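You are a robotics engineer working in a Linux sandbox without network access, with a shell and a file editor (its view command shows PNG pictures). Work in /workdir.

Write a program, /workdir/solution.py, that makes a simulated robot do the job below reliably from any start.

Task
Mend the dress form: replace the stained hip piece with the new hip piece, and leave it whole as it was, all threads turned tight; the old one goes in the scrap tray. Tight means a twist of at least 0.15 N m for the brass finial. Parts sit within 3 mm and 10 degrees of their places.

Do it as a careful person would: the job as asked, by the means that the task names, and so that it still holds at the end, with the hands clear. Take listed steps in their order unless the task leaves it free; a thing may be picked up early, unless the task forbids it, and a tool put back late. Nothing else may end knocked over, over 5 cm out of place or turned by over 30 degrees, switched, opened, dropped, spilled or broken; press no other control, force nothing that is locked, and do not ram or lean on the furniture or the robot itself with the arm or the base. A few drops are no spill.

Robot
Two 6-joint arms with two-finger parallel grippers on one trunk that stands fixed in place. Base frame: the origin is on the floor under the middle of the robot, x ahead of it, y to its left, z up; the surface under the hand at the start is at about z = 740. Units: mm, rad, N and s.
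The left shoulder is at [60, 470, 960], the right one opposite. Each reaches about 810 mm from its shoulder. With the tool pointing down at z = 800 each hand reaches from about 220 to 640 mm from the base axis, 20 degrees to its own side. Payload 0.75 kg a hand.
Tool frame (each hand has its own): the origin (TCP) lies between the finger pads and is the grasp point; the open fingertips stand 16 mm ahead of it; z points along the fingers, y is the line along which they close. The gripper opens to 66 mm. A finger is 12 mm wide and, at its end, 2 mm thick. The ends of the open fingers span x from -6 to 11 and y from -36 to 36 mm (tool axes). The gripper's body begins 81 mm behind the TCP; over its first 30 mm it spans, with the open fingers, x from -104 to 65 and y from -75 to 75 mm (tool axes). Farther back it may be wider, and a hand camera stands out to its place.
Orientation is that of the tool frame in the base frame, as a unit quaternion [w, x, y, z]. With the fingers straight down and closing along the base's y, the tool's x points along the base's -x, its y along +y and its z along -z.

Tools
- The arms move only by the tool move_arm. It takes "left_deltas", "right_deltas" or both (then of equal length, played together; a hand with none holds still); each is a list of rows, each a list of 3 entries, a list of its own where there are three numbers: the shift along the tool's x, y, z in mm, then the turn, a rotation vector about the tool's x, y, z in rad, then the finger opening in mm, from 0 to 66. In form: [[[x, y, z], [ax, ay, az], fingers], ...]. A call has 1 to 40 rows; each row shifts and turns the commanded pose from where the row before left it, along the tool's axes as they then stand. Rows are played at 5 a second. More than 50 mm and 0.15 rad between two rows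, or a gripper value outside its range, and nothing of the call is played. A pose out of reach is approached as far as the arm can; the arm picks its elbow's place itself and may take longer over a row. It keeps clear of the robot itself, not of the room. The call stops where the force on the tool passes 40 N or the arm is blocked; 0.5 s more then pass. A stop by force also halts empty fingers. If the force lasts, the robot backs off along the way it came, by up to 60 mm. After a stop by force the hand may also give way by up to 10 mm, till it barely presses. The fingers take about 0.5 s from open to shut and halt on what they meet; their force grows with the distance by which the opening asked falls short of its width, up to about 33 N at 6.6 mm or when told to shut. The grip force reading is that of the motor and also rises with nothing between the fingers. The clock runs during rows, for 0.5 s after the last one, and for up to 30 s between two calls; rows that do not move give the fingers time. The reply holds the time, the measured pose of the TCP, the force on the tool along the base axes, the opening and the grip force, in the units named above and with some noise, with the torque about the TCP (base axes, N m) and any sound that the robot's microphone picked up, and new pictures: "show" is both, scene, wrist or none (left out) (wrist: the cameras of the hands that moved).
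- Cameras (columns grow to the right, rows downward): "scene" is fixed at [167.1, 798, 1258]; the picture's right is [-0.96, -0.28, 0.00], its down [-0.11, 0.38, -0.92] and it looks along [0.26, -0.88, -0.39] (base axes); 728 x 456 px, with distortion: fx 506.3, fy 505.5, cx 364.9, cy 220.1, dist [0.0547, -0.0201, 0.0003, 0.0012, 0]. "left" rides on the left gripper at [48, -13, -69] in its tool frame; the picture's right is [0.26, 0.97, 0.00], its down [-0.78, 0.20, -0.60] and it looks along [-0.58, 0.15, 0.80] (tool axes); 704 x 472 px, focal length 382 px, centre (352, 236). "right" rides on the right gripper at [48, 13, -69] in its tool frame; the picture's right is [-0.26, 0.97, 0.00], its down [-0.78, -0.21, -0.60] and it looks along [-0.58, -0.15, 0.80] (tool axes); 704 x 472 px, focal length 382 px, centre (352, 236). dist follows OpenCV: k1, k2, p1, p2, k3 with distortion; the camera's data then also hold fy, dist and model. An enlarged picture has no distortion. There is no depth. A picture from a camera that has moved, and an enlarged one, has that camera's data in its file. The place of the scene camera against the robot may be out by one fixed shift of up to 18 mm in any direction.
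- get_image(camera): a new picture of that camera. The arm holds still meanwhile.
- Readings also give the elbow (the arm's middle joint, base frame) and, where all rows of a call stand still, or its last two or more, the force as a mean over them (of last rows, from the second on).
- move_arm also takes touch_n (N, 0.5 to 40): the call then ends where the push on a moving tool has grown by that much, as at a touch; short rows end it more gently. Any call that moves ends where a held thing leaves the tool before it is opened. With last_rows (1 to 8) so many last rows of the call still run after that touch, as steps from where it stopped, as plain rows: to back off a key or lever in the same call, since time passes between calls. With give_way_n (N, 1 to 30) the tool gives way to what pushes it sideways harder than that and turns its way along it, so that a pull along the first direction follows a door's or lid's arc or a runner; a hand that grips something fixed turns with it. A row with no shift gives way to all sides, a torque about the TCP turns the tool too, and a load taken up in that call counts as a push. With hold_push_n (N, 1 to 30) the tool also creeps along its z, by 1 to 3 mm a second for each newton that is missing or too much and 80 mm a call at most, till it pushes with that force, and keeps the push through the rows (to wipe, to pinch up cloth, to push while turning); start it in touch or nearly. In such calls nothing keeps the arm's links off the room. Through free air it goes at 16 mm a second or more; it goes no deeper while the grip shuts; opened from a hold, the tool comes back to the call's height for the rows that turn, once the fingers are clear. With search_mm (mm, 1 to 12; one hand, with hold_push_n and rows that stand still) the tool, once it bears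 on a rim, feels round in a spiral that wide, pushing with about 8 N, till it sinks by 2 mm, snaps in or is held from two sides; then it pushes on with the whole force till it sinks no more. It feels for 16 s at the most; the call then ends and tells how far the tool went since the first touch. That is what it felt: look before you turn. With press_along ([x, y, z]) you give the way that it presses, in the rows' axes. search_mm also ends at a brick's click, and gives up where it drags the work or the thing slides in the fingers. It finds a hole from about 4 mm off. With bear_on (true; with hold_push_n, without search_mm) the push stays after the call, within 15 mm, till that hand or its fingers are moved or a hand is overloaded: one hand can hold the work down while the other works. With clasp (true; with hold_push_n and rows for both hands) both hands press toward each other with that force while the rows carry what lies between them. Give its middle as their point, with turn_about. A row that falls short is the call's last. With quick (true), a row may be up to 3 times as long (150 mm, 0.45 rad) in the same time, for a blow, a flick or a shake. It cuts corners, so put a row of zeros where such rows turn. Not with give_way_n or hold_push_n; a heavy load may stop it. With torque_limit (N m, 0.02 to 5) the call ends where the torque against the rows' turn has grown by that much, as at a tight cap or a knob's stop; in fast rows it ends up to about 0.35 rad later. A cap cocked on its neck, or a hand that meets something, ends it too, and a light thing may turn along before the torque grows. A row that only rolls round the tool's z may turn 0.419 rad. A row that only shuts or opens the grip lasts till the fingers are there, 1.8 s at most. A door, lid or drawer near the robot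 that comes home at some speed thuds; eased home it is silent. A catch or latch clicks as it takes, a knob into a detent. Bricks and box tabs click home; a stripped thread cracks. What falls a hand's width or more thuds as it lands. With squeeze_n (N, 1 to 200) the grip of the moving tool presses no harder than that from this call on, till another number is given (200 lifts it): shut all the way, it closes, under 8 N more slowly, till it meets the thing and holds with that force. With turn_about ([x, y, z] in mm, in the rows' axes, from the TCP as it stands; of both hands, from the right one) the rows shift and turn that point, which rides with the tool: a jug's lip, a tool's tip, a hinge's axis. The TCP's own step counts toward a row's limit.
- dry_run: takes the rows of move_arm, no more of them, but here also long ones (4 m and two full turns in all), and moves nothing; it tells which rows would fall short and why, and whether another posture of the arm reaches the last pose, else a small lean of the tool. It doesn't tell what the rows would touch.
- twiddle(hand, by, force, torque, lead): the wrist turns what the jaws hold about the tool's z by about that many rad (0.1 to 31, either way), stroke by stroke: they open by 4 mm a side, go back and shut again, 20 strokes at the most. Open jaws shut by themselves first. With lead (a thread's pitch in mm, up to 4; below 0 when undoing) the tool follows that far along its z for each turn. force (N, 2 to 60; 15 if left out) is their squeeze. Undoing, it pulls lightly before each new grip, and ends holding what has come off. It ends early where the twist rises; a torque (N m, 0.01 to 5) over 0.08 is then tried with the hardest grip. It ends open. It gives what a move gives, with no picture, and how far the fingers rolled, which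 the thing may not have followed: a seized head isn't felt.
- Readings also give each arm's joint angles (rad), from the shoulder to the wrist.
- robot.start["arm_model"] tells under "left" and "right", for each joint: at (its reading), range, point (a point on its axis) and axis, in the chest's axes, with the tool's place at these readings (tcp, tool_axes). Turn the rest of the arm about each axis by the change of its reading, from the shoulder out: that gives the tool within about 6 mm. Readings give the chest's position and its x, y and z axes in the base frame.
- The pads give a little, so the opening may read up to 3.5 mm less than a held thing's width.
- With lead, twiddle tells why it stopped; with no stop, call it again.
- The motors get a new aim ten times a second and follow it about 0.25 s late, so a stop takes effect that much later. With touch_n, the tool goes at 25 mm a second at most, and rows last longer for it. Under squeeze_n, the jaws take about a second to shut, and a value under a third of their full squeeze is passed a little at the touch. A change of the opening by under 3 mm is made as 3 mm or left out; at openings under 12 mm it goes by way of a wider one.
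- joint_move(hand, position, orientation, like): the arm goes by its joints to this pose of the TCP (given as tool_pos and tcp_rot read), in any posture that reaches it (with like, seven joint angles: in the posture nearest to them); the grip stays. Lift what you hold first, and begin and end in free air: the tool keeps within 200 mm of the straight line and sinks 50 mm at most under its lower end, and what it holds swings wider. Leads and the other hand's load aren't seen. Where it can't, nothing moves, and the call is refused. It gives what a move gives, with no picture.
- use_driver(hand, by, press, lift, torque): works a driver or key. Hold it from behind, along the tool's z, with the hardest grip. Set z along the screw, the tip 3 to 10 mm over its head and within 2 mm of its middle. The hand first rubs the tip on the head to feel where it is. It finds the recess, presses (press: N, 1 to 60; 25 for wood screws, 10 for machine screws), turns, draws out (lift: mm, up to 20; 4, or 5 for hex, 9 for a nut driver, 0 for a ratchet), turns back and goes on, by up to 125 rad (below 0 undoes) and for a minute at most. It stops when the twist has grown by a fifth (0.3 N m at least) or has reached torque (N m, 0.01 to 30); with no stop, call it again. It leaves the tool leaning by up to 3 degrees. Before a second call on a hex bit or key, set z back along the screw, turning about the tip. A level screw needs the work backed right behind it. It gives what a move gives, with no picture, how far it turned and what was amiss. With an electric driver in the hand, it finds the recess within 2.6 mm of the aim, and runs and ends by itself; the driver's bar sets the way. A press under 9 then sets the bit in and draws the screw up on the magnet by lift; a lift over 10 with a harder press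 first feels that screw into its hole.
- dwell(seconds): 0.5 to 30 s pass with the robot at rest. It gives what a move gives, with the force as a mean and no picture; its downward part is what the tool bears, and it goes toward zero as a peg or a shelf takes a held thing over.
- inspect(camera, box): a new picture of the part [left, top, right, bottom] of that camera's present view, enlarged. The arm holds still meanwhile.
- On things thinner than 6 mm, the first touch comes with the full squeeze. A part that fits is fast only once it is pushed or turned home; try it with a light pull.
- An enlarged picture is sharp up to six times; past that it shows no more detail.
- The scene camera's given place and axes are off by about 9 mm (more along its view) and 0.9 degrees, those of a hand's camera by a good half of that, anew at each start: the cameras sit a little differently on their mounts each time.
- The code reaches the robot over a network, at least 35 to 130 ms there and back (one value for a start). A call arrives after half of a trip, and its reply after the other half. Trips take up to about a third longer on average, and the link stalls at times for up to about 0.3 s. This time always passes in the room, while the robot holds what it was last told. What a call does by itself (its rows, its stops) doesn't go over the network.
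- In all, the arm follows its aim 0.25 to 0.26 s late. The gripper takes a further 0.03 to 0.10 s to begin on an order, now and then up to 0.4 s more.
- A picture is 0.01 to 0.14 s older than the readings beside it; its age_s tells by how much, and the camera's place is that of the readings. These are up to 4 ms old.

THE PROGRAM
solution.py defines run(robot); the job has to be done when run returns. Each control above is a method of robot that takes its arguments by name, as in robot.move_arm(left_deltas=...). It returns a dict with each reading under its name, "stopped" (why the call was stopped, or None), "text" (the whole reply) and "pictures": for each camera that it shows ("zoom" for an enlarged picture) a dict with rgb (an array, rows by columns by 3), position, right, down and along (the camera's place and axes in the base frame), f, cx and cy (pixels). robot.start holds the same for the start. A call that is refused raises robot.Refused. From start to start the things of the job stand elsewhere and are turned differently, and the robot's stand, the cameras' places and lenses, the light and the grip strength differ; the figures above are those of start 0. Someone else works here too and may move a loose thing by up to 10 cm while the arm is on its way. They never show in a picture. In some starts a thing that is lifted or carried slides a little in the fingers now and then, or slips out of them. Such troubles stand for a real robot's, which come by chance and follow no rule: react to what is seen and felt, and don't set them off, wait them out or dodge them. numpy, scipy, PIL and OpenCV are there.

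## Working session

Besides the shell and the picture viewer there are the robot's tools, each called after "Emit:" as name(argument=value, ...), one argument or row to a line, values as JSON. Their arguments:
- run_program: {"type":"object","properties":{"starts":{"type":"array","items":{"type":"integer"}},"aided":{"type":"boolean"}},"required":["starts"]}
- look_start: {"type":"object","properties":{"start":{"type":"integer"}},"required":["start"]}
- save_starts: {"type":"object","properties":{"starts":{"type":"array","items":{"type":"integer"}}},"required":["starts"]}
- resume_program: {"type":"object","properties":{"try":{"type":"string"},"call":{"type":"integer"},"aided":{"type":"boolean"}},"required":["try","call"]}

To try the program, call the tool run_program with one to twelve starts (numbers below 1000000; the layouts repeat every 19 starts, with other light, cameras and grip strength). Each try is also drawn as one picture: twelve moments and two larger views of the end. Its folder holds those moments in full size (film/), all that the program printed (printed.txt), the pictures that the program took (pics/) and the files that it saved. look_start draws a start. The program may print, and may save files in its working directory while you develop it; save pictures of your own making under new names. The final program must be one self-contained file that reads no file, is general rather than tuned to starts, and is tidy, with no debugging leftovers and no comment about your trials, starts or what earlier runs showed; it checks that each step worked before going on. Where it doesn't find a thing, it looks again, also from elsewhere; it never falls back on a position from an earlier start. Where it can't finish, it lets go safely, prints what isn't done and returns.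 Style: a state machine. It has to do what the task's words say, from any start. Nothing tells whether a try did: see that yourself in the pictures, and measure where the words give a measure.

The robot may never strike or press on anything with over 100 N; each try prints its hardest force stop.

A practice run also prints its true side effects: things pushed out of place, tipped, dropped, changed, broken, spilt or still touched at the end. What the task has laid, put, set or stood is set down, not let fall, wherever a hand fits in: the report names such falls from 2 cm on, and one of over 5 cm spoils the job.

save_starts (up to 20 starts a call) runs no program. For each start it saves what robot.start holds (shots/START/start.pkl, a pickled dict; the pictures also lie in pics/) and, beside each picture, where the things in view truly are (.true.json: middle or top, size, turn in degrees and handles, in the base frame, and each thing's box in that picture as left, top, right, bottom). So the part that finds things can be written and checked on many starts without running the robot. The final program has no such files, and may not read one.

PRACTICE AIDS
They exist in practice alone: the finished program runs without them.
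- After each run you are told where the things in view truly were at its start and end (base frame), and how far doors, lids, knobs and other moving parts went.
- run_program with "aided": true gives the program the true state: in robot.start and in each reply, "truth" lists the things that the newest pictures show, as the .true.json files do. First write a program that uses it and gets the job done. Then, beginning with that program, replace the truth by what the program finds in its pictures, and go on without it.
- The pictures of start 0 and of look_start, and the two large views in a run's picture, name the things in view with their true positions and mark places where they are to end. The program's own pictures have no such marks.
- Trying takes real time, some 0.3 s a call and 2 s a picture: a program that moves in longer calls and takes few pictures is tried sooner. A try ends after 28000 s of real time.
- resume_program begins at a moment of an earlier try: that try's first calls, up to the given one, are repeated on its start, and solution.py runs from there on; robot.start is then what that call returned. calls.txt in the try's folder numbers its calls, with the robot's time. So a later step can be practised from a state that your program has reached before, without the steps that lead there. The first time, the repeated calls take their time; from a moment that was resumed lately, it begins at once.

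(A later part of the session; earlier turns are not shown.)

```bash
cd /workdir; cat src/h_reach.py src/j_job.py
```

```text
# -------------------------------------------------- choosing arms and grips

REGRIP = 250.0  # what it costs to set a part down and take it anew


class Access:
    """How a hand gets at a part in some place: joint angles at the part, backed off from it and with it lifted."""

    def __init__(self, arm, grip, place, q, cost):
        self.arm, self.grip, self.place, self.q, self.cost = arm, grip, place, q, cost
        self.backed = self.lifted = None

    def __lt__(self, other):
        return self.cost < other.cost

    def examine(self, space, rise):
        """Tells whether the ways in and up are free, and adds to the cost where they are narrow or awkward."""
        chain, grip, tool = self.arm.chain, self.grip, self.place @ self.grip.pose
        back = trace(chain, between(tool, tool.backed(grip.backoff), 25), self.q, 0.06)
        up = trace(chain, between(tool, tool.raised(rise), 35), self.q, 0.06)
        if back is None or up is None or min(chain.wrist_bend(q) for q in (self.q, *back, *up)) < 0.15:
            return False
        gap = np.inf
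        for q, opening in [(q, grip.opening) for q in (self.q, *back[::-1])] + [(q, grip.width) for q in up]:
            gap = min(gap, space.clearance(q, opening))
            if gap < 0.5:
                return False
        self.backed, self.lifted = back[-1], up[-1]
        self.cost += 2 * max(10 - gap, 0) ** 2 + max(map(awkwardness, back + up))
        return True


class Stopovers:
    """Places on the table at which a part is taken anew in one of some holds, each with what the way on costs."""

    def __init__(self, reach, holds, places):
        self.reach, self.holds, self.least = reach, holds, {}
        self.penalties = {place: REGRIP + penalty / 3 for place, penalty in places}
        for (arm, grip), cost in holds.items():
            for k, q in arm.chain.postures([place @ grip.pose for place, _ in places]):
                place = places[k][0]
                way_on = self.penalties[place] + grip.penalty + awkwardness(q) + cost
                self.least[place] = min(self.least.get(place, np.inf), way_on)

    @functools.lru_cache(maxsize=None)
    def surcharge(self, place):
        """What the way on costs beyond the least, once the things round it are reckoned with."""
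        up = self.reach.best(self.holds, [(place, self.penalties[place])])
        return up.cost + self.holds[up.arm, up.grip] - self.least[place] if up else np.inf

    def better(self, hold, cost, way):
        """The cheapest way by a stopover with its cost, if it beats the given one."""
        for down in itertools.islice(self.reach.accesses([hold], list(self.least.items()), cost), 200):
            if down.cost >= cost:
                break
            if down.cost + self.surcharge(down.place) < cost:
                cost, way = down.cost + self.surcharge(down.place), down
        return cost, way


class Reach:
    """Finds arms and grips that take a part to where it is wanted, if need be by way of the table.

    With a whim, the costs are shaken up by that much, so that what has failed isn't chosen again and again.
    """

    def __init__(self, scene, part, whim=0.0):
        self.scene, self.part, self.whim = scene, part, whim
        self.spaces = {arm: scene.space(arm, [part], other_home=True) for arm in scene.rig.arms}
        self.holds = list(itertools.product(scene.rig.arms, part.grips))

    def goals(self):
        """The places, each with a penalty, to which the part has to go next."""
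        scene, part = self.scene, self.part
        if part is scene.old:
            return self.tray_places()
        if scene.on_post(scene.old.pose):
            return self.free_places
        return [(scene.stand.pose.raised(part.rest).spun(turn), 0.0) for turn in part.turns()]

    def tray_places(self):
        shape, places, offsets = self.part.shape, [], range(-48, 49, 12)
        for R, x, y, turn in itertools.product([np.eye(3), *self.part.lies], offsets, offsets, range(0, 360, 15)):
            inside = shape.resting(rot_z(np.radians(turn)) @ R, 4.0).shifted([x, y, 0.0])
            room = 82 - np.abs(inside(shape.corners)[:, :2]).max()
            if room > 7:
                penalty = 10 * max(15 - room, 0) + np.hypot(x, y) + 6 * REGRIP * (inside.tilt() > 1)
                places.append((self.scene.tray.pose @ inside, penalty))
        return places

    def spots(self, radius):
        """Points on the table with room round them, off the lanes on which a hand comes at the hip pieces."""
        scene = self.scene
        spots = np.array([(x, y, scene.floor) for x in range(250, 560, 38) for y in range(-456, 457, 38)])
        taken = np.concatenate([b.pose(b.shape.skin) for b in scene.bodies if b is not self.part])
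        inland = np.minimum(spots[:, :2] - scene.table_top[0], scene.table_top[1] - spots[:, :2]).min(1)
        room = np.minimum(KDTree(taken[:, :2]).query(spots[:, :2])[0], inland - 10) - radius
        penalty = 3 * np.maximum(100 - room, 0) + 0.3 * np.linalg.norm(spots - scene.stand.pose.p, axis=1)
        for body in {scene.stand, scene.new} - {self.part}:
            ends = body.pose([(-280, 0, 0), (280, 0, 0)])
            penalty += 3 * np.maximum(130 - from_segment(spots[:, :2], *ends[:, :2]), 0)
        return list(zip(spots[room > 35], penalty[room > 35]))

    def free_places(self):
        spots = self.spots(np.abs(self.part.shape.corners[:, :2]).max())
        return [(Pose(spot, rot_z(turn)), cost) for spot, cost in spots for turn in np.radians(range(0, 360, 24))]

    def lying_places(self):
        shape = self.part.shape
        lies = [shape.resting(rot_z(turn) @ R, 0.0) for R in self.part.lies for turn in np.radians(range(0, 360, 30))]
        return [(lie.shifted(spot), cost) for spot, cost in self.spots(shape.radius)[::2] for lie in lies]

    def accesses(self, holds, places, limit=np.inf):
        """The workable ways to have the part at one of the places in one of the holds, the cheapest first."""
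        queue = []
        for arm, grip in holds:
            for k, q in arm.chain.postures([place @ grip.pose for place, _ in places]):
                place, penalty = places[k]
                askew = abs(place.R[2] @ grip.pose.R[:, 1])
                cost = grip.penalty + penalty + 400 * askew + awkwardness(q) + 0.03 * travel(arm.q, q)
                queue.append(Access(arm, grip, place, q, cost + self.whim * random.random()))
        heapq.heapify(queue)
        while queue and queue[0].cost < limit:
            access = heapq.heappop(queue)
            if access.backed is not None:
                yield access
            elif access.examine(self.spaces[access.arm], self.scene.rise(access.place)):
                heapq.heappush(queue, access)

    def best(self, holds, places, limit=np.inf):
        return next(self.accesses(holds, places, limit), None)

    def standing(self):
        """Stopovers for a few of the holds in which the part gets to a goal."""
        found = {}
        for access in itertools.islice(self.accesses(self.holds, self.goals[::len(self.goals) // 150 + 1]), 60):
            found.setdefault((access.arm, access.grip), access.cost)
        return Stopovers(self, dict(itertools.islice(found.items(), 10)), self.free_places)

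    def lying(self):
        """Stopovers at which a part that has fallen over can be stood up."""
        return Stopovers(self, {hold: 6 * REGRIP for hold in self.holds if hold[1].stands_up}, self.lying_places)

    def onward(self, hold, limit=np.inf):
        """The cost and the way to a goal, or to a place from which another hold gets the part on."""
        way = self.best([hold], self.goals, limit)
        cost = way.cost if way else limit
        if cost > 3 * REGRIP and self.goals is not self.free_places:
            cost, way = self.standing.better(hold, cost, way)
        if cost > 16 * REGRIP and hold[1].dip < 25:
            cost, way = self.lying.better(hold, cost, way)
        return cost, way

    def way_to_take(self):
        least, best, tried = np.inf, None, set()
        for access in self.accesses(self.holds, [(self.part.pose.spun(turn), 0.0) for turn in self.part.turns()]):
            if access.cost >= least:
                break
            hold = access.arm, access.grip
            if hold not in tried:
                tried.add(hold)
                cost, way = self.onward(hold, least - access.cost)
                if way:
                    least, best = access.cost + cost, access
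        if best is None:
            raise Trouble(f"no hand can take the {self.part.name} where it has to go")
        return best

    def way_to_put(self, arm, grip):
        return self.onward((arm, grip.as_held(arm.carry)))[1] or self.way_to_park(arm, grip)

    def way_to_park(self, arm, grip):
        hold = arm, grip.as_held(arm.carry)
        access = self.best([hold], self.free_places) or self.best([hold], self.lying_places)
        if access is None:
            raise Trouble(f"there is no place to put the {self.part.name}")
        return access


# ------------------------------------------------------------------ the job

class State(enum.Enum):
    EXPLORE = enum.auto()
    DECIDE = enum.auto()
    UNSCREW = enum.auto()
    TAKE = enum.auto()
    PUT = enum.auto()
    TIGHTEN = enum.auto()
    INSPECT = enum.auto()
    RECOVER = enum.auto()
    GIVE_UP = enum.auto()
    DONE = enum.auto()


class Job:
    """The state machine. Each state is a method that returns the next; trouble leads to RECOVER."""

    PATIENCE, MOST_STATES = 14, 150

    def __init__(self, robot):
        self.rig = Rig(robot)
        self.scene = Scene(self.rig)
        self.hands = Hands(self.scene)
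        self.explored = self.tight = False
        self.part, self.missing = None, []
        self.troubles = self.setbacks = 0
        self.mishaps = (Trouble, robot.Refused, ValueError)

    def run(self, state=State.EXPLORE):
        for count in itertools.count():
            if state is State.DONE:
                return
            try:
                state = getattr(self, state.name.lower())() if count < self.MOST_STATES else self.give_up()
            except self.mishaps as trouble:
                print(f"{state.name}: {trouble}")
                self.troubles += self.PATIENCE / 2 if isinstance(trouble, Hopeless) else 1
                self.setbacks += 1
                if isinstance(trouble, Lost):
                    self.miss(trouble.body)
                state = State.RECOVER if self.troubles < self.PATIENCE else State.GIVE_UP

    def miss(self, body):
        if body not in self.missing:
            self.missing.append(body)

    def reach(self, part):
        """Plans for a part; after setbacks in a row, other ways than the best are tried."""
        return Reach(self.scene, part, whim=120 * max(self.setbacks - 1, 0))

    def explore(self):
        self.scene.explore()
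        self.explored = True
        return State.DECIDE

    def decide(self):
        """Picks the next step from where the parts are."""
        scene = self.scene
        if any(arm.held for arm in self.rig.arms):
            return State.PUT
        if scene.on_post(scene.old.pose):
            if scene.finial in scene.stack:
                return State.UNSCREW
            parts = (scene.finial, scene.ring, scene.bust, scene.old)
            self.part = next(part for part in parts if scene.on_post(part.pose))
            return State.TAKE
        if not scene.in_tray(scene.old):
            self.part = scene.old
            return State.TAKE
        parts = (scene.new, scene.bust, scene.ring, scene.finial)
        self.part = next((part for part in parts if part not in scene.stack), None)
        if self.part:
            return State.TAKE
        return State.INSPECT if self.tight else State.TIGHTEN

    def unscrew(self):
        with Wrench(self.hands) as wrench:
            wrench.unscrew()
        self.hands.check_hold(wrench.arm)
        return State.PUT

    def take(self):
        self.hands.take(self.part, self.reach(self.part).way_to_take())
        return State.PUT

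    def put(self):
        arm = next(arm for arm in self.rig.arms if arm.held)
        access = self.reach(arm.held).way_to_put(arm, self.hands.grip)
        if self.scene.on_post(access.place):
            self.hands.thread(access)
        else:
            self.hands.set_down(access)
        self.setbacks = 0
        return State.DECIDE

    def tighten(self):
        scene, finial = self.scene, self.scene.finial
        with Wrench(self.hands) as wrench:
            twist = wrench.tighten()
        self.hands.view_seat(finial, wrench.helper)
        gap = scene.height(finial) - finial.seat
        if twist < TIGHT or gap > 1.2:
            raise Trouble(f"the finial stands {gap:.1f} mm off its seat at a twist of {twist:.2f} N m")
        self.tight = True
        print(f"The finial is tightened to {twist:.2f} N m.")
        return State.DECIDE

    def inspect(self):
        scene = self.scene
        scene.locate(scene.old)
        scene.locate(scene.stand)
        if not scene.in_tray(scene.old):
            return State.DECIDE
        for arm in self.rig.arms:
            scene.go_home(arm)
        print("The dress form is mended and the stained hip piece is in the scrap tray.")
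        return State.DONE

    def recover(self):
        """Gets the hands clear, puts down what is held badly and finds again what is missing."""
        hands, unsure = self.hands, []
        for arm in self.rig.arms:
            if arm.held:
                self.miss(arm.held)
                if not hands.holds_well(arm):
                    unsure.append(arm)
        for arm in sorted(self.rig.arms, key=lambda arm: -arm.tool.p[2]):
            hands.get_clear(arm)
        for arm in unsure:
            hands.abandon(arm)
        self.missing = [body for body in self.missing if all(arm.held is not body for arm in self.rig.arms)]
        if not self.explored:
            self.missing.clear()
            return State.EXPLORE
        self.missing.sort(key=lambda body: self.scene.carrier(body) is not self.scene.stand)
        while self.missing:
            hands.seek(self.missing[0])
            self.missing.pop(0)
        return State.DECIDE

    def give_up(self):
        """Sets down what is held, draws the hands back and tells what is left to do."""
        scene, hands = self.scene, self.hands
        for step in (hands.get_clear, hands.abandon, scene.go_home):
            for arm in self.rig.arms:
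                with contextlib.suppress(*self.mishaps):
                    step(arm)
        steps = [(self.explored and scene.in_tray(scene.old), "the stained hip piece is not in the tray")]
        steps += [(part in scene.stack, f"the {part.name} is not on the form")
                  for part in (scene.new, scene.bust, scene.ring, scene.finial)]
        steps += [(self.tight, "the finial has not been tightened")]
        steps += [(False, f"the {body.name} was not found again") for body in self.missing]
        print("Not done:", "; ".join(words for done, words in steps if not done) or "the last check failed")
        return State.DONE


def run(robot):
    Job(robot).run()
```

```bash
cd /workdir; cat src/i_hands.py
```

```text
# ---------------------------------------------------------- handling parts

class Hands:
    """Takes parts, sets them down and threads them on the post."""

    def __init__(self, scene):
        self.scene, self.rig = scene, scene.rig
        self.grip, self.fumbles = None, 0

    def glance(self, arm, part, shift, turn):
        """Corrects a part's pose, or that of the form it sits on, by the arm's own camera."""
        doubt = part.doubt(shift, shift / 2, turn / 2, turn)
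        if part in self.scene.stack:
            doubt = spread(shift, shift / 4, 0, turn * bool(part.shape.period))
        view = arm.close_up(cube(part.middle, part.shape.radius + 8 + shift))
        self.scene.fit({part: doubt}, [view], 2 * shift, OWN_EYE)

    def lookout(self, access):
        """Where the hand would come down lower than a loose part is tall, joint angles for a look from farther off."""
        chain, space = access.arm.chain, self.scene.space(access.arm)
        backed = chain.true_pose(access.backed)
        if not self.scene.on_post(access.place):
            for distance in (70, 45):
                path = trace(chain, between(backed, backed.backed(distance), 25), access.backed, 0.06)
                if path and space.clearance(path[-1], access.grip.opening) > 10:
                    return path[-1:]
        return []

    def take(self, part, access):
        scene, arm, grip = self.scene, access.arm, access.grip
        turn = (part.pose.inv() @ access.place).yaw()

        def at_part():
            return part.pose.spun(turn) @ grip.pose

        scene.go_home(self.rig.other(arm))
        arm.jaws = grip.opening
        for q in self.lookout(access) + [access.backed]:
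            scene.go(arm, q)
            self.glance(arm, part, 4.0, 4.0)
        arm.settle(at_part().backed(grip.backoff), within=2.0, tries=2)
        arm.glide(at_part(), step=8)
        self.glance(arm, part, 2.0, 2.0)
        arm.settle(at_part(), within=1.2, focus=Grip.PAD, tries=4)
        arm.set_jaws(0, squeeze_n=Grip.SQUEEZE)
        if abs(arm.opening - grip.width) > 3 + 0.1 * grip.width:
            raise Lost(part)
        self.hold(arm, part, part.pose.spun(turn), grip)
        self.lift(arm)
        self.check_hold(arm)

    def hold(self, arm, part, pose, grip):
        self.scene.stack.pop(part, None)
        part.pose, self.grip, self.fumbles = pose, grip, 0
        arm.hold(part)

    def lift(self, arm):
        """Straight up, off the post or off the table."""
        goal = arm.tool.raised(self.scene.rise(arm.held.pose))
        arm.glide(goal, step=5, free=False)
        if arm.tool.p[2] < goal.p[2] - 12:
            raise Trouble(f"the {arm.held.name} doesn't come up")

    def still_holds(self, arm):
        return arm.jaws == 0 and arm.opening > 0.6 * self.grip.width

    def check_hold(self, arm):
        """Finds how the part lies in the fingers now, for it may have slid or swung."""
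        part, scene = arm.held, self.scene
        if not self.still_holds(arm):
            raise Lost(part)
        view = arm.close_up(cube(part.middle, part.shape.radius + 14))
        pads, across, found = arm.tool(Grip.PAD), arm.tool.R[:, 1], []
        sinking = unit(across * across[2] - UP)
        for slide, swing in itertools.product((0, 5, -5, 11), np.radians((0, 8, -8, 17, -17, 28, -28))):
            slip = Pose(pads + slide * sinking, rot_exp(swing * across)) @ Pose(-pads)
            guess = copy.copy(part)
            guess.pose = slip @ part.pose
            fit = Fit({guess: guess.doubt(3, 3, 4, 5)}, [view], scene.others(part), 6, OWN_EYE)
            found.append((fit.score(guess) - (0.08 if found else 0.0), fit.pose(guess)))
            if found[-1][0] > SEEN + 0.2:
                break
        score, pose = max(found, key=lambda hit: hit[0])
        if score < SEEN:
            raise Lost(part)
        scene.put(part, pose)

    def holds_well(self, arm):
        """After trouble: tells whether the part shows in the fingers and this hold hasn't failed too often."""
        self.fumbles += 1
        try:
            self.check_hold(arm)
        except Lost:
            return False
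        return self.fumbles < 3

    def sink(self, arm, goal, step=2):
        """Down to a pose, pushing lightly if the tool lags; tells whether it got there."""
        for lead in (0, 3, 6):
            arm.glide(goal.raised(-lead), step=step, free=False)
            gap = arm.tool.p[2] - goal.p[2]
            if gap < 1.5 or gap + lead > 8:
                break
        return gap < 1.5

    def lower(self, arm, goal):
        """Down till the part bears on what is under it."""
        self.sink(arm, goal.raised(-1.5))
        arm.relax()

    def release(self, arm):
        arm.held = None
        arm.set_jaws(self.grip.opening)
        self.draw_back(arm, self.grip.backoff)

    def draw_back(self, arm, distance):
        """Back along the fingers, as much of the distance as the arm can."""
        paths = (trace(arm.chain, between(arm.tool, arm.tool.backed(share * distance), 8), arm.q, 0.0)
                 for share in (1.0, 0.75, 0.5, 0.3, 0.15))
        with contextlib.suppress(OutOfReach):
            arm.follow(next(filter(None, paths), [arm.q]), free=False)

    def set_down(self, access):
        scene, arm, part = self.scene, access.arm, access.arm.held
        scene.go_home(self.rig.other(arm))
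        scene.go(arm, access.lifted)
        if scene.in_tray(part.at(access.place)):
            self.check_tray(self.rig.other(arm))
        self.check_hold(arm)
        goal = access.place @ arm.carry.inv()
        arm.glide(goal.raised(7), step=6)
        arm.settle(goal.raised(7), within=2.5, tries=2)
        self.lower(arm, goal)
        self.release(arm)
        part.pose = access.place
        self.glance(arm, part, 4.0, 5.0)

    def abandon(self, arm):
        """Sets down by touch alone what the hand holds."""
        if arm.held:
            access = Reach(self.scene, arm.held).way_to_park(arm, self.grip)
            self.scene.go_home(self.rig.other(arm))
            self.scene.go(arm, access.lifted)
            goal = access.place @ arm.carry.inv()
            for above in range(40, -20, -4):
                if not self.sink(arm, goal.raised(above)):
                    break
            arm.relax()
            self.release(arm)

    def check_tray(self, watcher):
        tray, before = self.scene.tray, self.scene.tray.corners
        views = self.scene.look_round(watcher, tray.middle, 150, 380, 35, 1)
        self.scene.fit({tray: spread(3, 0.1, 0, 1.5)}, views, 8)
        if np.abs(tray.corners - before).max() > 6:
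            raise Trouble("the scrap tray has moved")

    def thread(self, access):
        """Puts the part on the post while the other hand's camera watches."""
        scene, arm, part = self.scene, access.arm, access.arm.held
        watcher, turn = self.rig.other(arm), (scene.stand.pose.inv() @ access.place).yaw()

        def at(height):
            return scene.stand.pose.raised(height).spun(turn) @ arm.carry.inv()

        def watch():
            points = np.r_[part.corners, [part.pose.p - 35 * UP]]
            view = watcher.close_up(cube(points[:, None], 8))
            scene.fit({part: part.doubt(1.0, 1.0, 1.5, 1.5), scene.stand: spread(0.5, 0.5, 0, 0.3)}, [view], 4)

        def line_up(above):
            for _ in range(3):
                arm.settle(at(above), within=0.6, focus=arm.carry.p, weights=(1, 1, 0.3, 25, 25, 10), tries=4)
                watch()
                if np.linalg.norm((part.pose.p - scene.stand.pose.p)[:2]) < 0.9:
                    break

        scene.go_home(watcher)
        scene.go(arm, access.lifted)
        self.check_hold(arm)
        size = part.shape.height / 2 + 40
        views = scene.look_round(watcher, scene.stand.pose([0, 0, POST_TOP - 25 + size]), size, 190, 8, 2)
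        scene.fit({part: part.doubt(3, 3, 3, 3), scene.stand: spread(4, 2, 0, 3)}, views, 8)
        arm.glide(at(STUD_TOP + 6), step=5)
        if part.entry < STUD_TOP:
            arm.glide(at(part.entry + 5), step=4, free=False)
        line_up(part.entry + 5)
        steps = [part.entry - 6] + [z for z in (POST_TOP - 8, 160, 120, 80) if part.rest + 5 < z < part.entry]
        misses = 0
        while steps:
            if self.sink(arm, at(steps[0]), step=2 if steps[0] > 190 else 4):
                steps.pop(0)
                continue
            misses += 1
            if misses > 5:
                raise Trouble(f"the {part.name} doesn't go on the post")
            arm.glide(at(scene.height(part) + 6), step=2, free=False)
            watch()
            line_up(scene.height(part))
        if scene.height(part) > part.rest + 8:
            arm.glide(at(part.rest + 4), step=4, free=False)
        self.lower(arm, at(part.rest))
        if scene.height(part) > part.rest + 2.5:
            self.view_seat(part, watcher)
        if scene.height(part) > part.rest + 2.5:
            raise Trouble(f"the {part.name} sticks on the post")
        self.release(arm)
        self.view_seat(part, watcher)

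    def view_seat(self, part, arm):
        """Finds from the side how a part sits on what is under it."""
        scene = self.scene
        try:
            views = scene.look_round(arm, part.middle - 10 * UP, part.shape.radius + 20, 190, 12, 1)
            scene.stack.pop(part, None)
            if part is scene.bust and self.rig.other(arm).held is not part:
                scene.tell_sides(part, views, part.doubt(1.5, 3, 2, 4))
            scene.fit({part: part.doubt(1.5, 3, 2, 4), scene.stand: spread(2, 1, 0, 2)}, views, 6)
        finally:
            if self.rig.other(arm).held is not part:
                scene.mount(part)

    def find_on_post(self, part):
        """Tells whether a part is down on the post."""
        scene = self.scene
        arm = scene.nearer(scene.stand.pose.p)
        turn = np.pi * (np.cos(part.pose.yaw() - scene.stand.pose.yaw()) < 0)
        scene.go_home(self.rig.other(arm))
        for height in dict.fromkeys((scene.stack.get(part, part.rest), part.rest, part.seat)):
            part.pose = scene.stand.pose.raised(height).spun(turn)
            with contextlib.suppress(Lost):
                self.view_seat(part, arm)
                return True
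            scene.stack.pop(part, None)
        return False

    def seek(self, body):
        """Finds a lost thing again. A part that was over the post may have slid down it."""
        scene = self.scene
        if scene.carrier(body) is scene.stand:
            scene.search(scene.stand)
            body = max(scene.stack, key=scene.stack.get, default=None)
        if body and not (isinstance(body, Part) and scene.on_post(body.pose) and self.find_on_post(body)):
            scene.search(body)

    def get_clear(self, arm):
        """After trouble: lifts what is still held, unless it is seated; else opens and draws back."""
        scene, part = self.scene, arm.held
        if part and self.still_holds(arm) and not scene.seated(part):
            if scene.space(arm).clearance(arm.q, arm.opening, arm.load) < 12:
                self.lift(arm)
            return
        arm.held = None
        if part:
            scene.mount(part)
        if arm.jaws == 0:
            arm.relax()
            arm.set_jaws(min(arm.opening + 22, OPEN) if arm.opening > 12 else 45)
        if scene.space(arm).clearance(arm.q, arm.opening) < 20:
            self.draw_back(arm, 60)


# -------------------------------------------------------- turning the finial

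TIGHT, TIGHTENED_TO = 0.15, 0.22
PITCH, HARDEST = 1.0, 200


class Wrench:
    """One hand steadies the stand while the other turns the finial, stroke by stroke."""

    SPREAD_JAWS, PRESS = 30.0, 22.0
    CLEAR_JAWS, WIDTH, PADS_AT, BEAR_DOWN = 38.0, 24.0, 16.5, 5.0

    def __init__(self, hands):
        self.hands, self.scene, self.finial = hands, hands.scene, hands.scene.finial
        self.arm = self.scene.nearer(self.scene.stand.pose.p)
        self.helper = self.scene.rig.other(self.arm)
        self.height = self.scene.stack[self.finial]
        self.azimuth = self.low = self.high = self.natural = heading(self.scene.stand.pose.p - self.arm.chain.shoulder)
        self.grip = self.anchor = self.stance = self.pressed_at = None
        self.views = []

    def __enter__(self):
        scene, arm = self.scene, self.arm
        scene.go_home(arm)
        self.steady()
        backed = self.choose_sweep()
        arm.jaws = self.CLEAR_JAWS
        scene.go(arm, backed)
        self.look()
        self.measure(4.0)
        arm.settle(self.pose(self.azimuth).backed(30), within=2.0, tries=2)
        arm.glide(self.pose(self.azimuth), step=6)
        return self

    def __exit__(self, trouble, *_):
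        if trouble is None:
            if not self.arm.held:
                self.swing(self.natural)
                self.hands.draw_back(self.arm, 30)
            self.ease_off(70)

    def on_base(self, azimuth, dip):
        """The tool pose with both fingertips on the stand's base."""
        R = aim(azimuth, dip)
        return Pose(self.scene.stand.pose.p - 43 * level(azimuth) + 17 * UP - R @ [9, 0, 15.5], R)

    def steady(self):
        """Picks the side from which the helping hand comes, and puts it on the base."""
        scene, helper = self.scene, self.helper
        space, options = scene.space(helper), []
        natural = heading(scene.stand.pose.p - helper.chain.shoulder)
        for off, dip in itertools.product(range(-70, 71, 10), (31, 35)):
            above = self.on_base(natural + off, dip).raised(10)
            for _, q in helper.chain.postures([above]):
                back = trace(helper.chain, between(above, above.backed(70), 25), q, 0.06)
                gap = min(space.clearance(step, self.SPREAD_JAWS) for step in [q] + back) if back else 0
                if gap > 3:
                    cost = awkwardness(q) + awkwardness(back[-1]) + abs(off) + 15 * max(12 - gap, 0)
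                    options.append((cost, (natural + off, dip), back[-1]))
        if not options:
            raise Trouble("no hand can steady the stand")
        _, self.stance, backed = min(options, key=lambda option: option[0])
        helper.jaws = self.SPREAD_JAWS
        scene.go(helper, backed, show=True)
        scene.fit({scene.stand: spread(4, 1, 0, 2)}, [helper.look()], 8)
        self.press()

    def press(self):
        helper, touching = self.helper, self.on_base(*self.stance)
        helper.glide(touching.raised(10), step=8)
        helper.settle(touching.raised(10), within=2.0, tries=2)
        helper.glide(touching, step=3, free=False)
        helper.follow(helper.line(touching, 2), free=False, push=-self.PRESS * UP)
        self.pressed_at = self.scene.stand.pose.p

    def ease_off(self, distance):
        self.helper.relax()
        self.helper.glide(self.helper.tool.raised(4), step=2, free=False)
        self.hands.draw_back(self.helper, distance)

    def axes(self, azimuth, height):
        return Pose(self.scene.stand.pose([0, 0, height]), rot_z(np.radians(azimuth)))

    def pose(self, azimuth):
        return self.axes(azimuth, self.height) @ self.anchor

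    def choose_sweep(self):
        """Picks the grip and the azimuths between which the hand swings; returns joint angles to start from."""
        chain, space = self.arm.chain, self.scene.space(self.arm, [self.finial])

        def posture(pose):
            found = [q for _, q in chain.postures([pose]) if q[4] > 0.3 and q[2] > 0.5 and abs(q[5]) < 1.9]
            return found[0] if found and space.clearance(found[0], self.CLEAR_JAWS) > 3 else None

        def works(grip, azimuth, *heights):
            return all(posture(self.axes(azimuth, z) @ grip.pose) is not None for z in heights)

        def limit(grip, step):
            azimuth = self.azimuth
            while works(grip, azimuth + step, self.finial.seat, STUD_TOP + 7):
                azimuth += step
            return azimuth

        grips = [Grip(self.PADS_AT, 0, dip, self.WIDTH) for dip in (90, 80, 72, 62)]
        sweeps = [(grip, limit(grip, -10), limit(grip, 10)) for grip in grips
                  if works(grip, self.azimuth, STUD_TOP + HOVER)]
        if not sweeps:
            raise Trouble("the finial is out of reach")
        self.grip, self.low, self.high = max(sweeps, key=lambda s: min(s[2] - s[1], 170) + 2 * s[0].dip)
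        self.anchor = self.grip.pose
        return posture(self.pose(self.azimuth).backed(30))

    def look(self):
        self.views = self.views[-1:] + [self.arm.close_up(cube(self.finial.pose.p, 32))]

    def measure(self, shift=2.5):
        """Finds the form, and then its axis by the finial alone, for the ring and the bust have play."""
        scene, finial = self.scene, self.finial
        rise = 1.0 if len(self.views) > 1 else 0.3
        scene.fit({scene.stand: spread(shift, rise, 0, 1.5)}, self.views, 2 * shift, OWN_EYE)
        alone = Fit({finial: spread(1, rise, 0.5, 0)}, self.views, (), 2.0, OWN_EYE)
        if alone.score(finial) > SEEN:
            scene.put(scene.stand, scene.stand.pose.shifted((alone.pose(finial).p - finial.pose.p) * [1, 1, 0]))

    def swing(self, azimuth, **options):
        """Round the finial, or with it: then the hand follows the thread and bears down a little."""
        turning = self.arm.jaws == 0 and not self.arm.held
        if turning:
            self.height += (azimuth - self.azimuth) / 360 * PITCH
            self.height = self.scene.stack[self.finial] = np.clip(self.height, self.finial.seat, self.finial.rest)
            self.scene.put(self.scene.stand, self.scene.stand.pose)
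        count = int(abs(azimuth - self.azimuth) / 7) + 1
        poses = [self.pose(a) for a in np.linspace(self.azimuth, azimuth, count + 1)[1:]]
        path = trace(self.arm.chain, poses, self.arm.q)
        if path is None:
            raise Trouble("the hand can't swing round the finial")
        self.azimuth = azimuth
        self.arm.follow(path, free=not turning, push=-self.BEAR_DOWN * turning * UP, **options)

    def grasp(self, azimuth):
        self.swing(azimuth)
        self.look()
        self.measure()
        if np.linalg.norm((self.scene.stand.pose.p - self.pressed_at)[:2]) > 6:
            self.ease_off(16)
            self.press()
            self.look()
            self.measure()
        self.arm.settle(self.pose(azimuth), within=1.0, focus=Grip.PAD, weights=(1, 1, 0.5, 22, 22, 10), tries=3)
        self.arm.set_jaws(0, squeeze_n=HARDEST)
        if abs(self.arm.opening - self.WIDTH) > 4:
            raise Trouble("the fingers miss the finial")
        self.anchor = self.axes(azimuth, self.height).inv() @ self.arm.tool

    def let_go(self):
        self.arm.relax()
        self.arm.set_jaws(self.CLEAR_JAWS)
        self.anchor = self.grip.pose
        self.look()

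    def comes_up(self):
        """A light pull tells whether the thread has let go; if so the hand now holds the finial."""
        before = self.arm.tool
        self.arm.glide(before.raised(8), step=3, free=False)
        if self.arm.tool.p[2] < before.p[2] + 3.5:
            self.arm.glide(before, step=3, free=False)
            return False
        self.hands.hold(self.arm, self.finial, self.arm.tool @ before.inv() @ self.finial.pose, self.grip)
        return True

    def unscrew(self):
        """Turns the finial till it is free, and lifts it off."""
        turns_left = (self.finial.rest - self.height) / PITCH + 0.35
        while turns_left > -6:
            self.grasp(self.low)
            if turns_left < (self.natural - self.low) / 360:
                self.swing(self.natural)
                if self.comes_up():
                    self.hands.lift(self.arm)
                    return
            self.swing(self.high)
            self.let_go()
            turns_left -= (self.high - self.low) / 360
        raise Trouble("the finial doesn't come loose")

    def tighten(self):
        """Turns till the twist is there or the pads keep slipping; returns the twist beyond the wrist's friction."""
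        readings, twist, firm = [], 0.0, 0
        for _ in range(int(14 * 360 / (self.high - self.low))):
            self.grasp(self.high)
            recent = [0.0] * 4
            while self.azimuth > self.low + 1 and twist < TIGHTENED_TO and firm < 30:
                self.swing(max(self.azimuth - (5 if max(recent[-3:]) > 0.09 else 25), self.low), relax=False)
                readings.append(-self.arm.twist / np.sin(np.radians(self.grip.dip)))
                recent.append(readings[-1] - np.clip(np.median(readings), 0.0, 0.07))
                twist = max(twist, np.percentile(recent[-9:], 75))
                firm += min(recent[-2:]) > 0.11
            self.let_go()
            if twist >= TIGHTENED_TO or firm >= 30:
                break
        return twist
```

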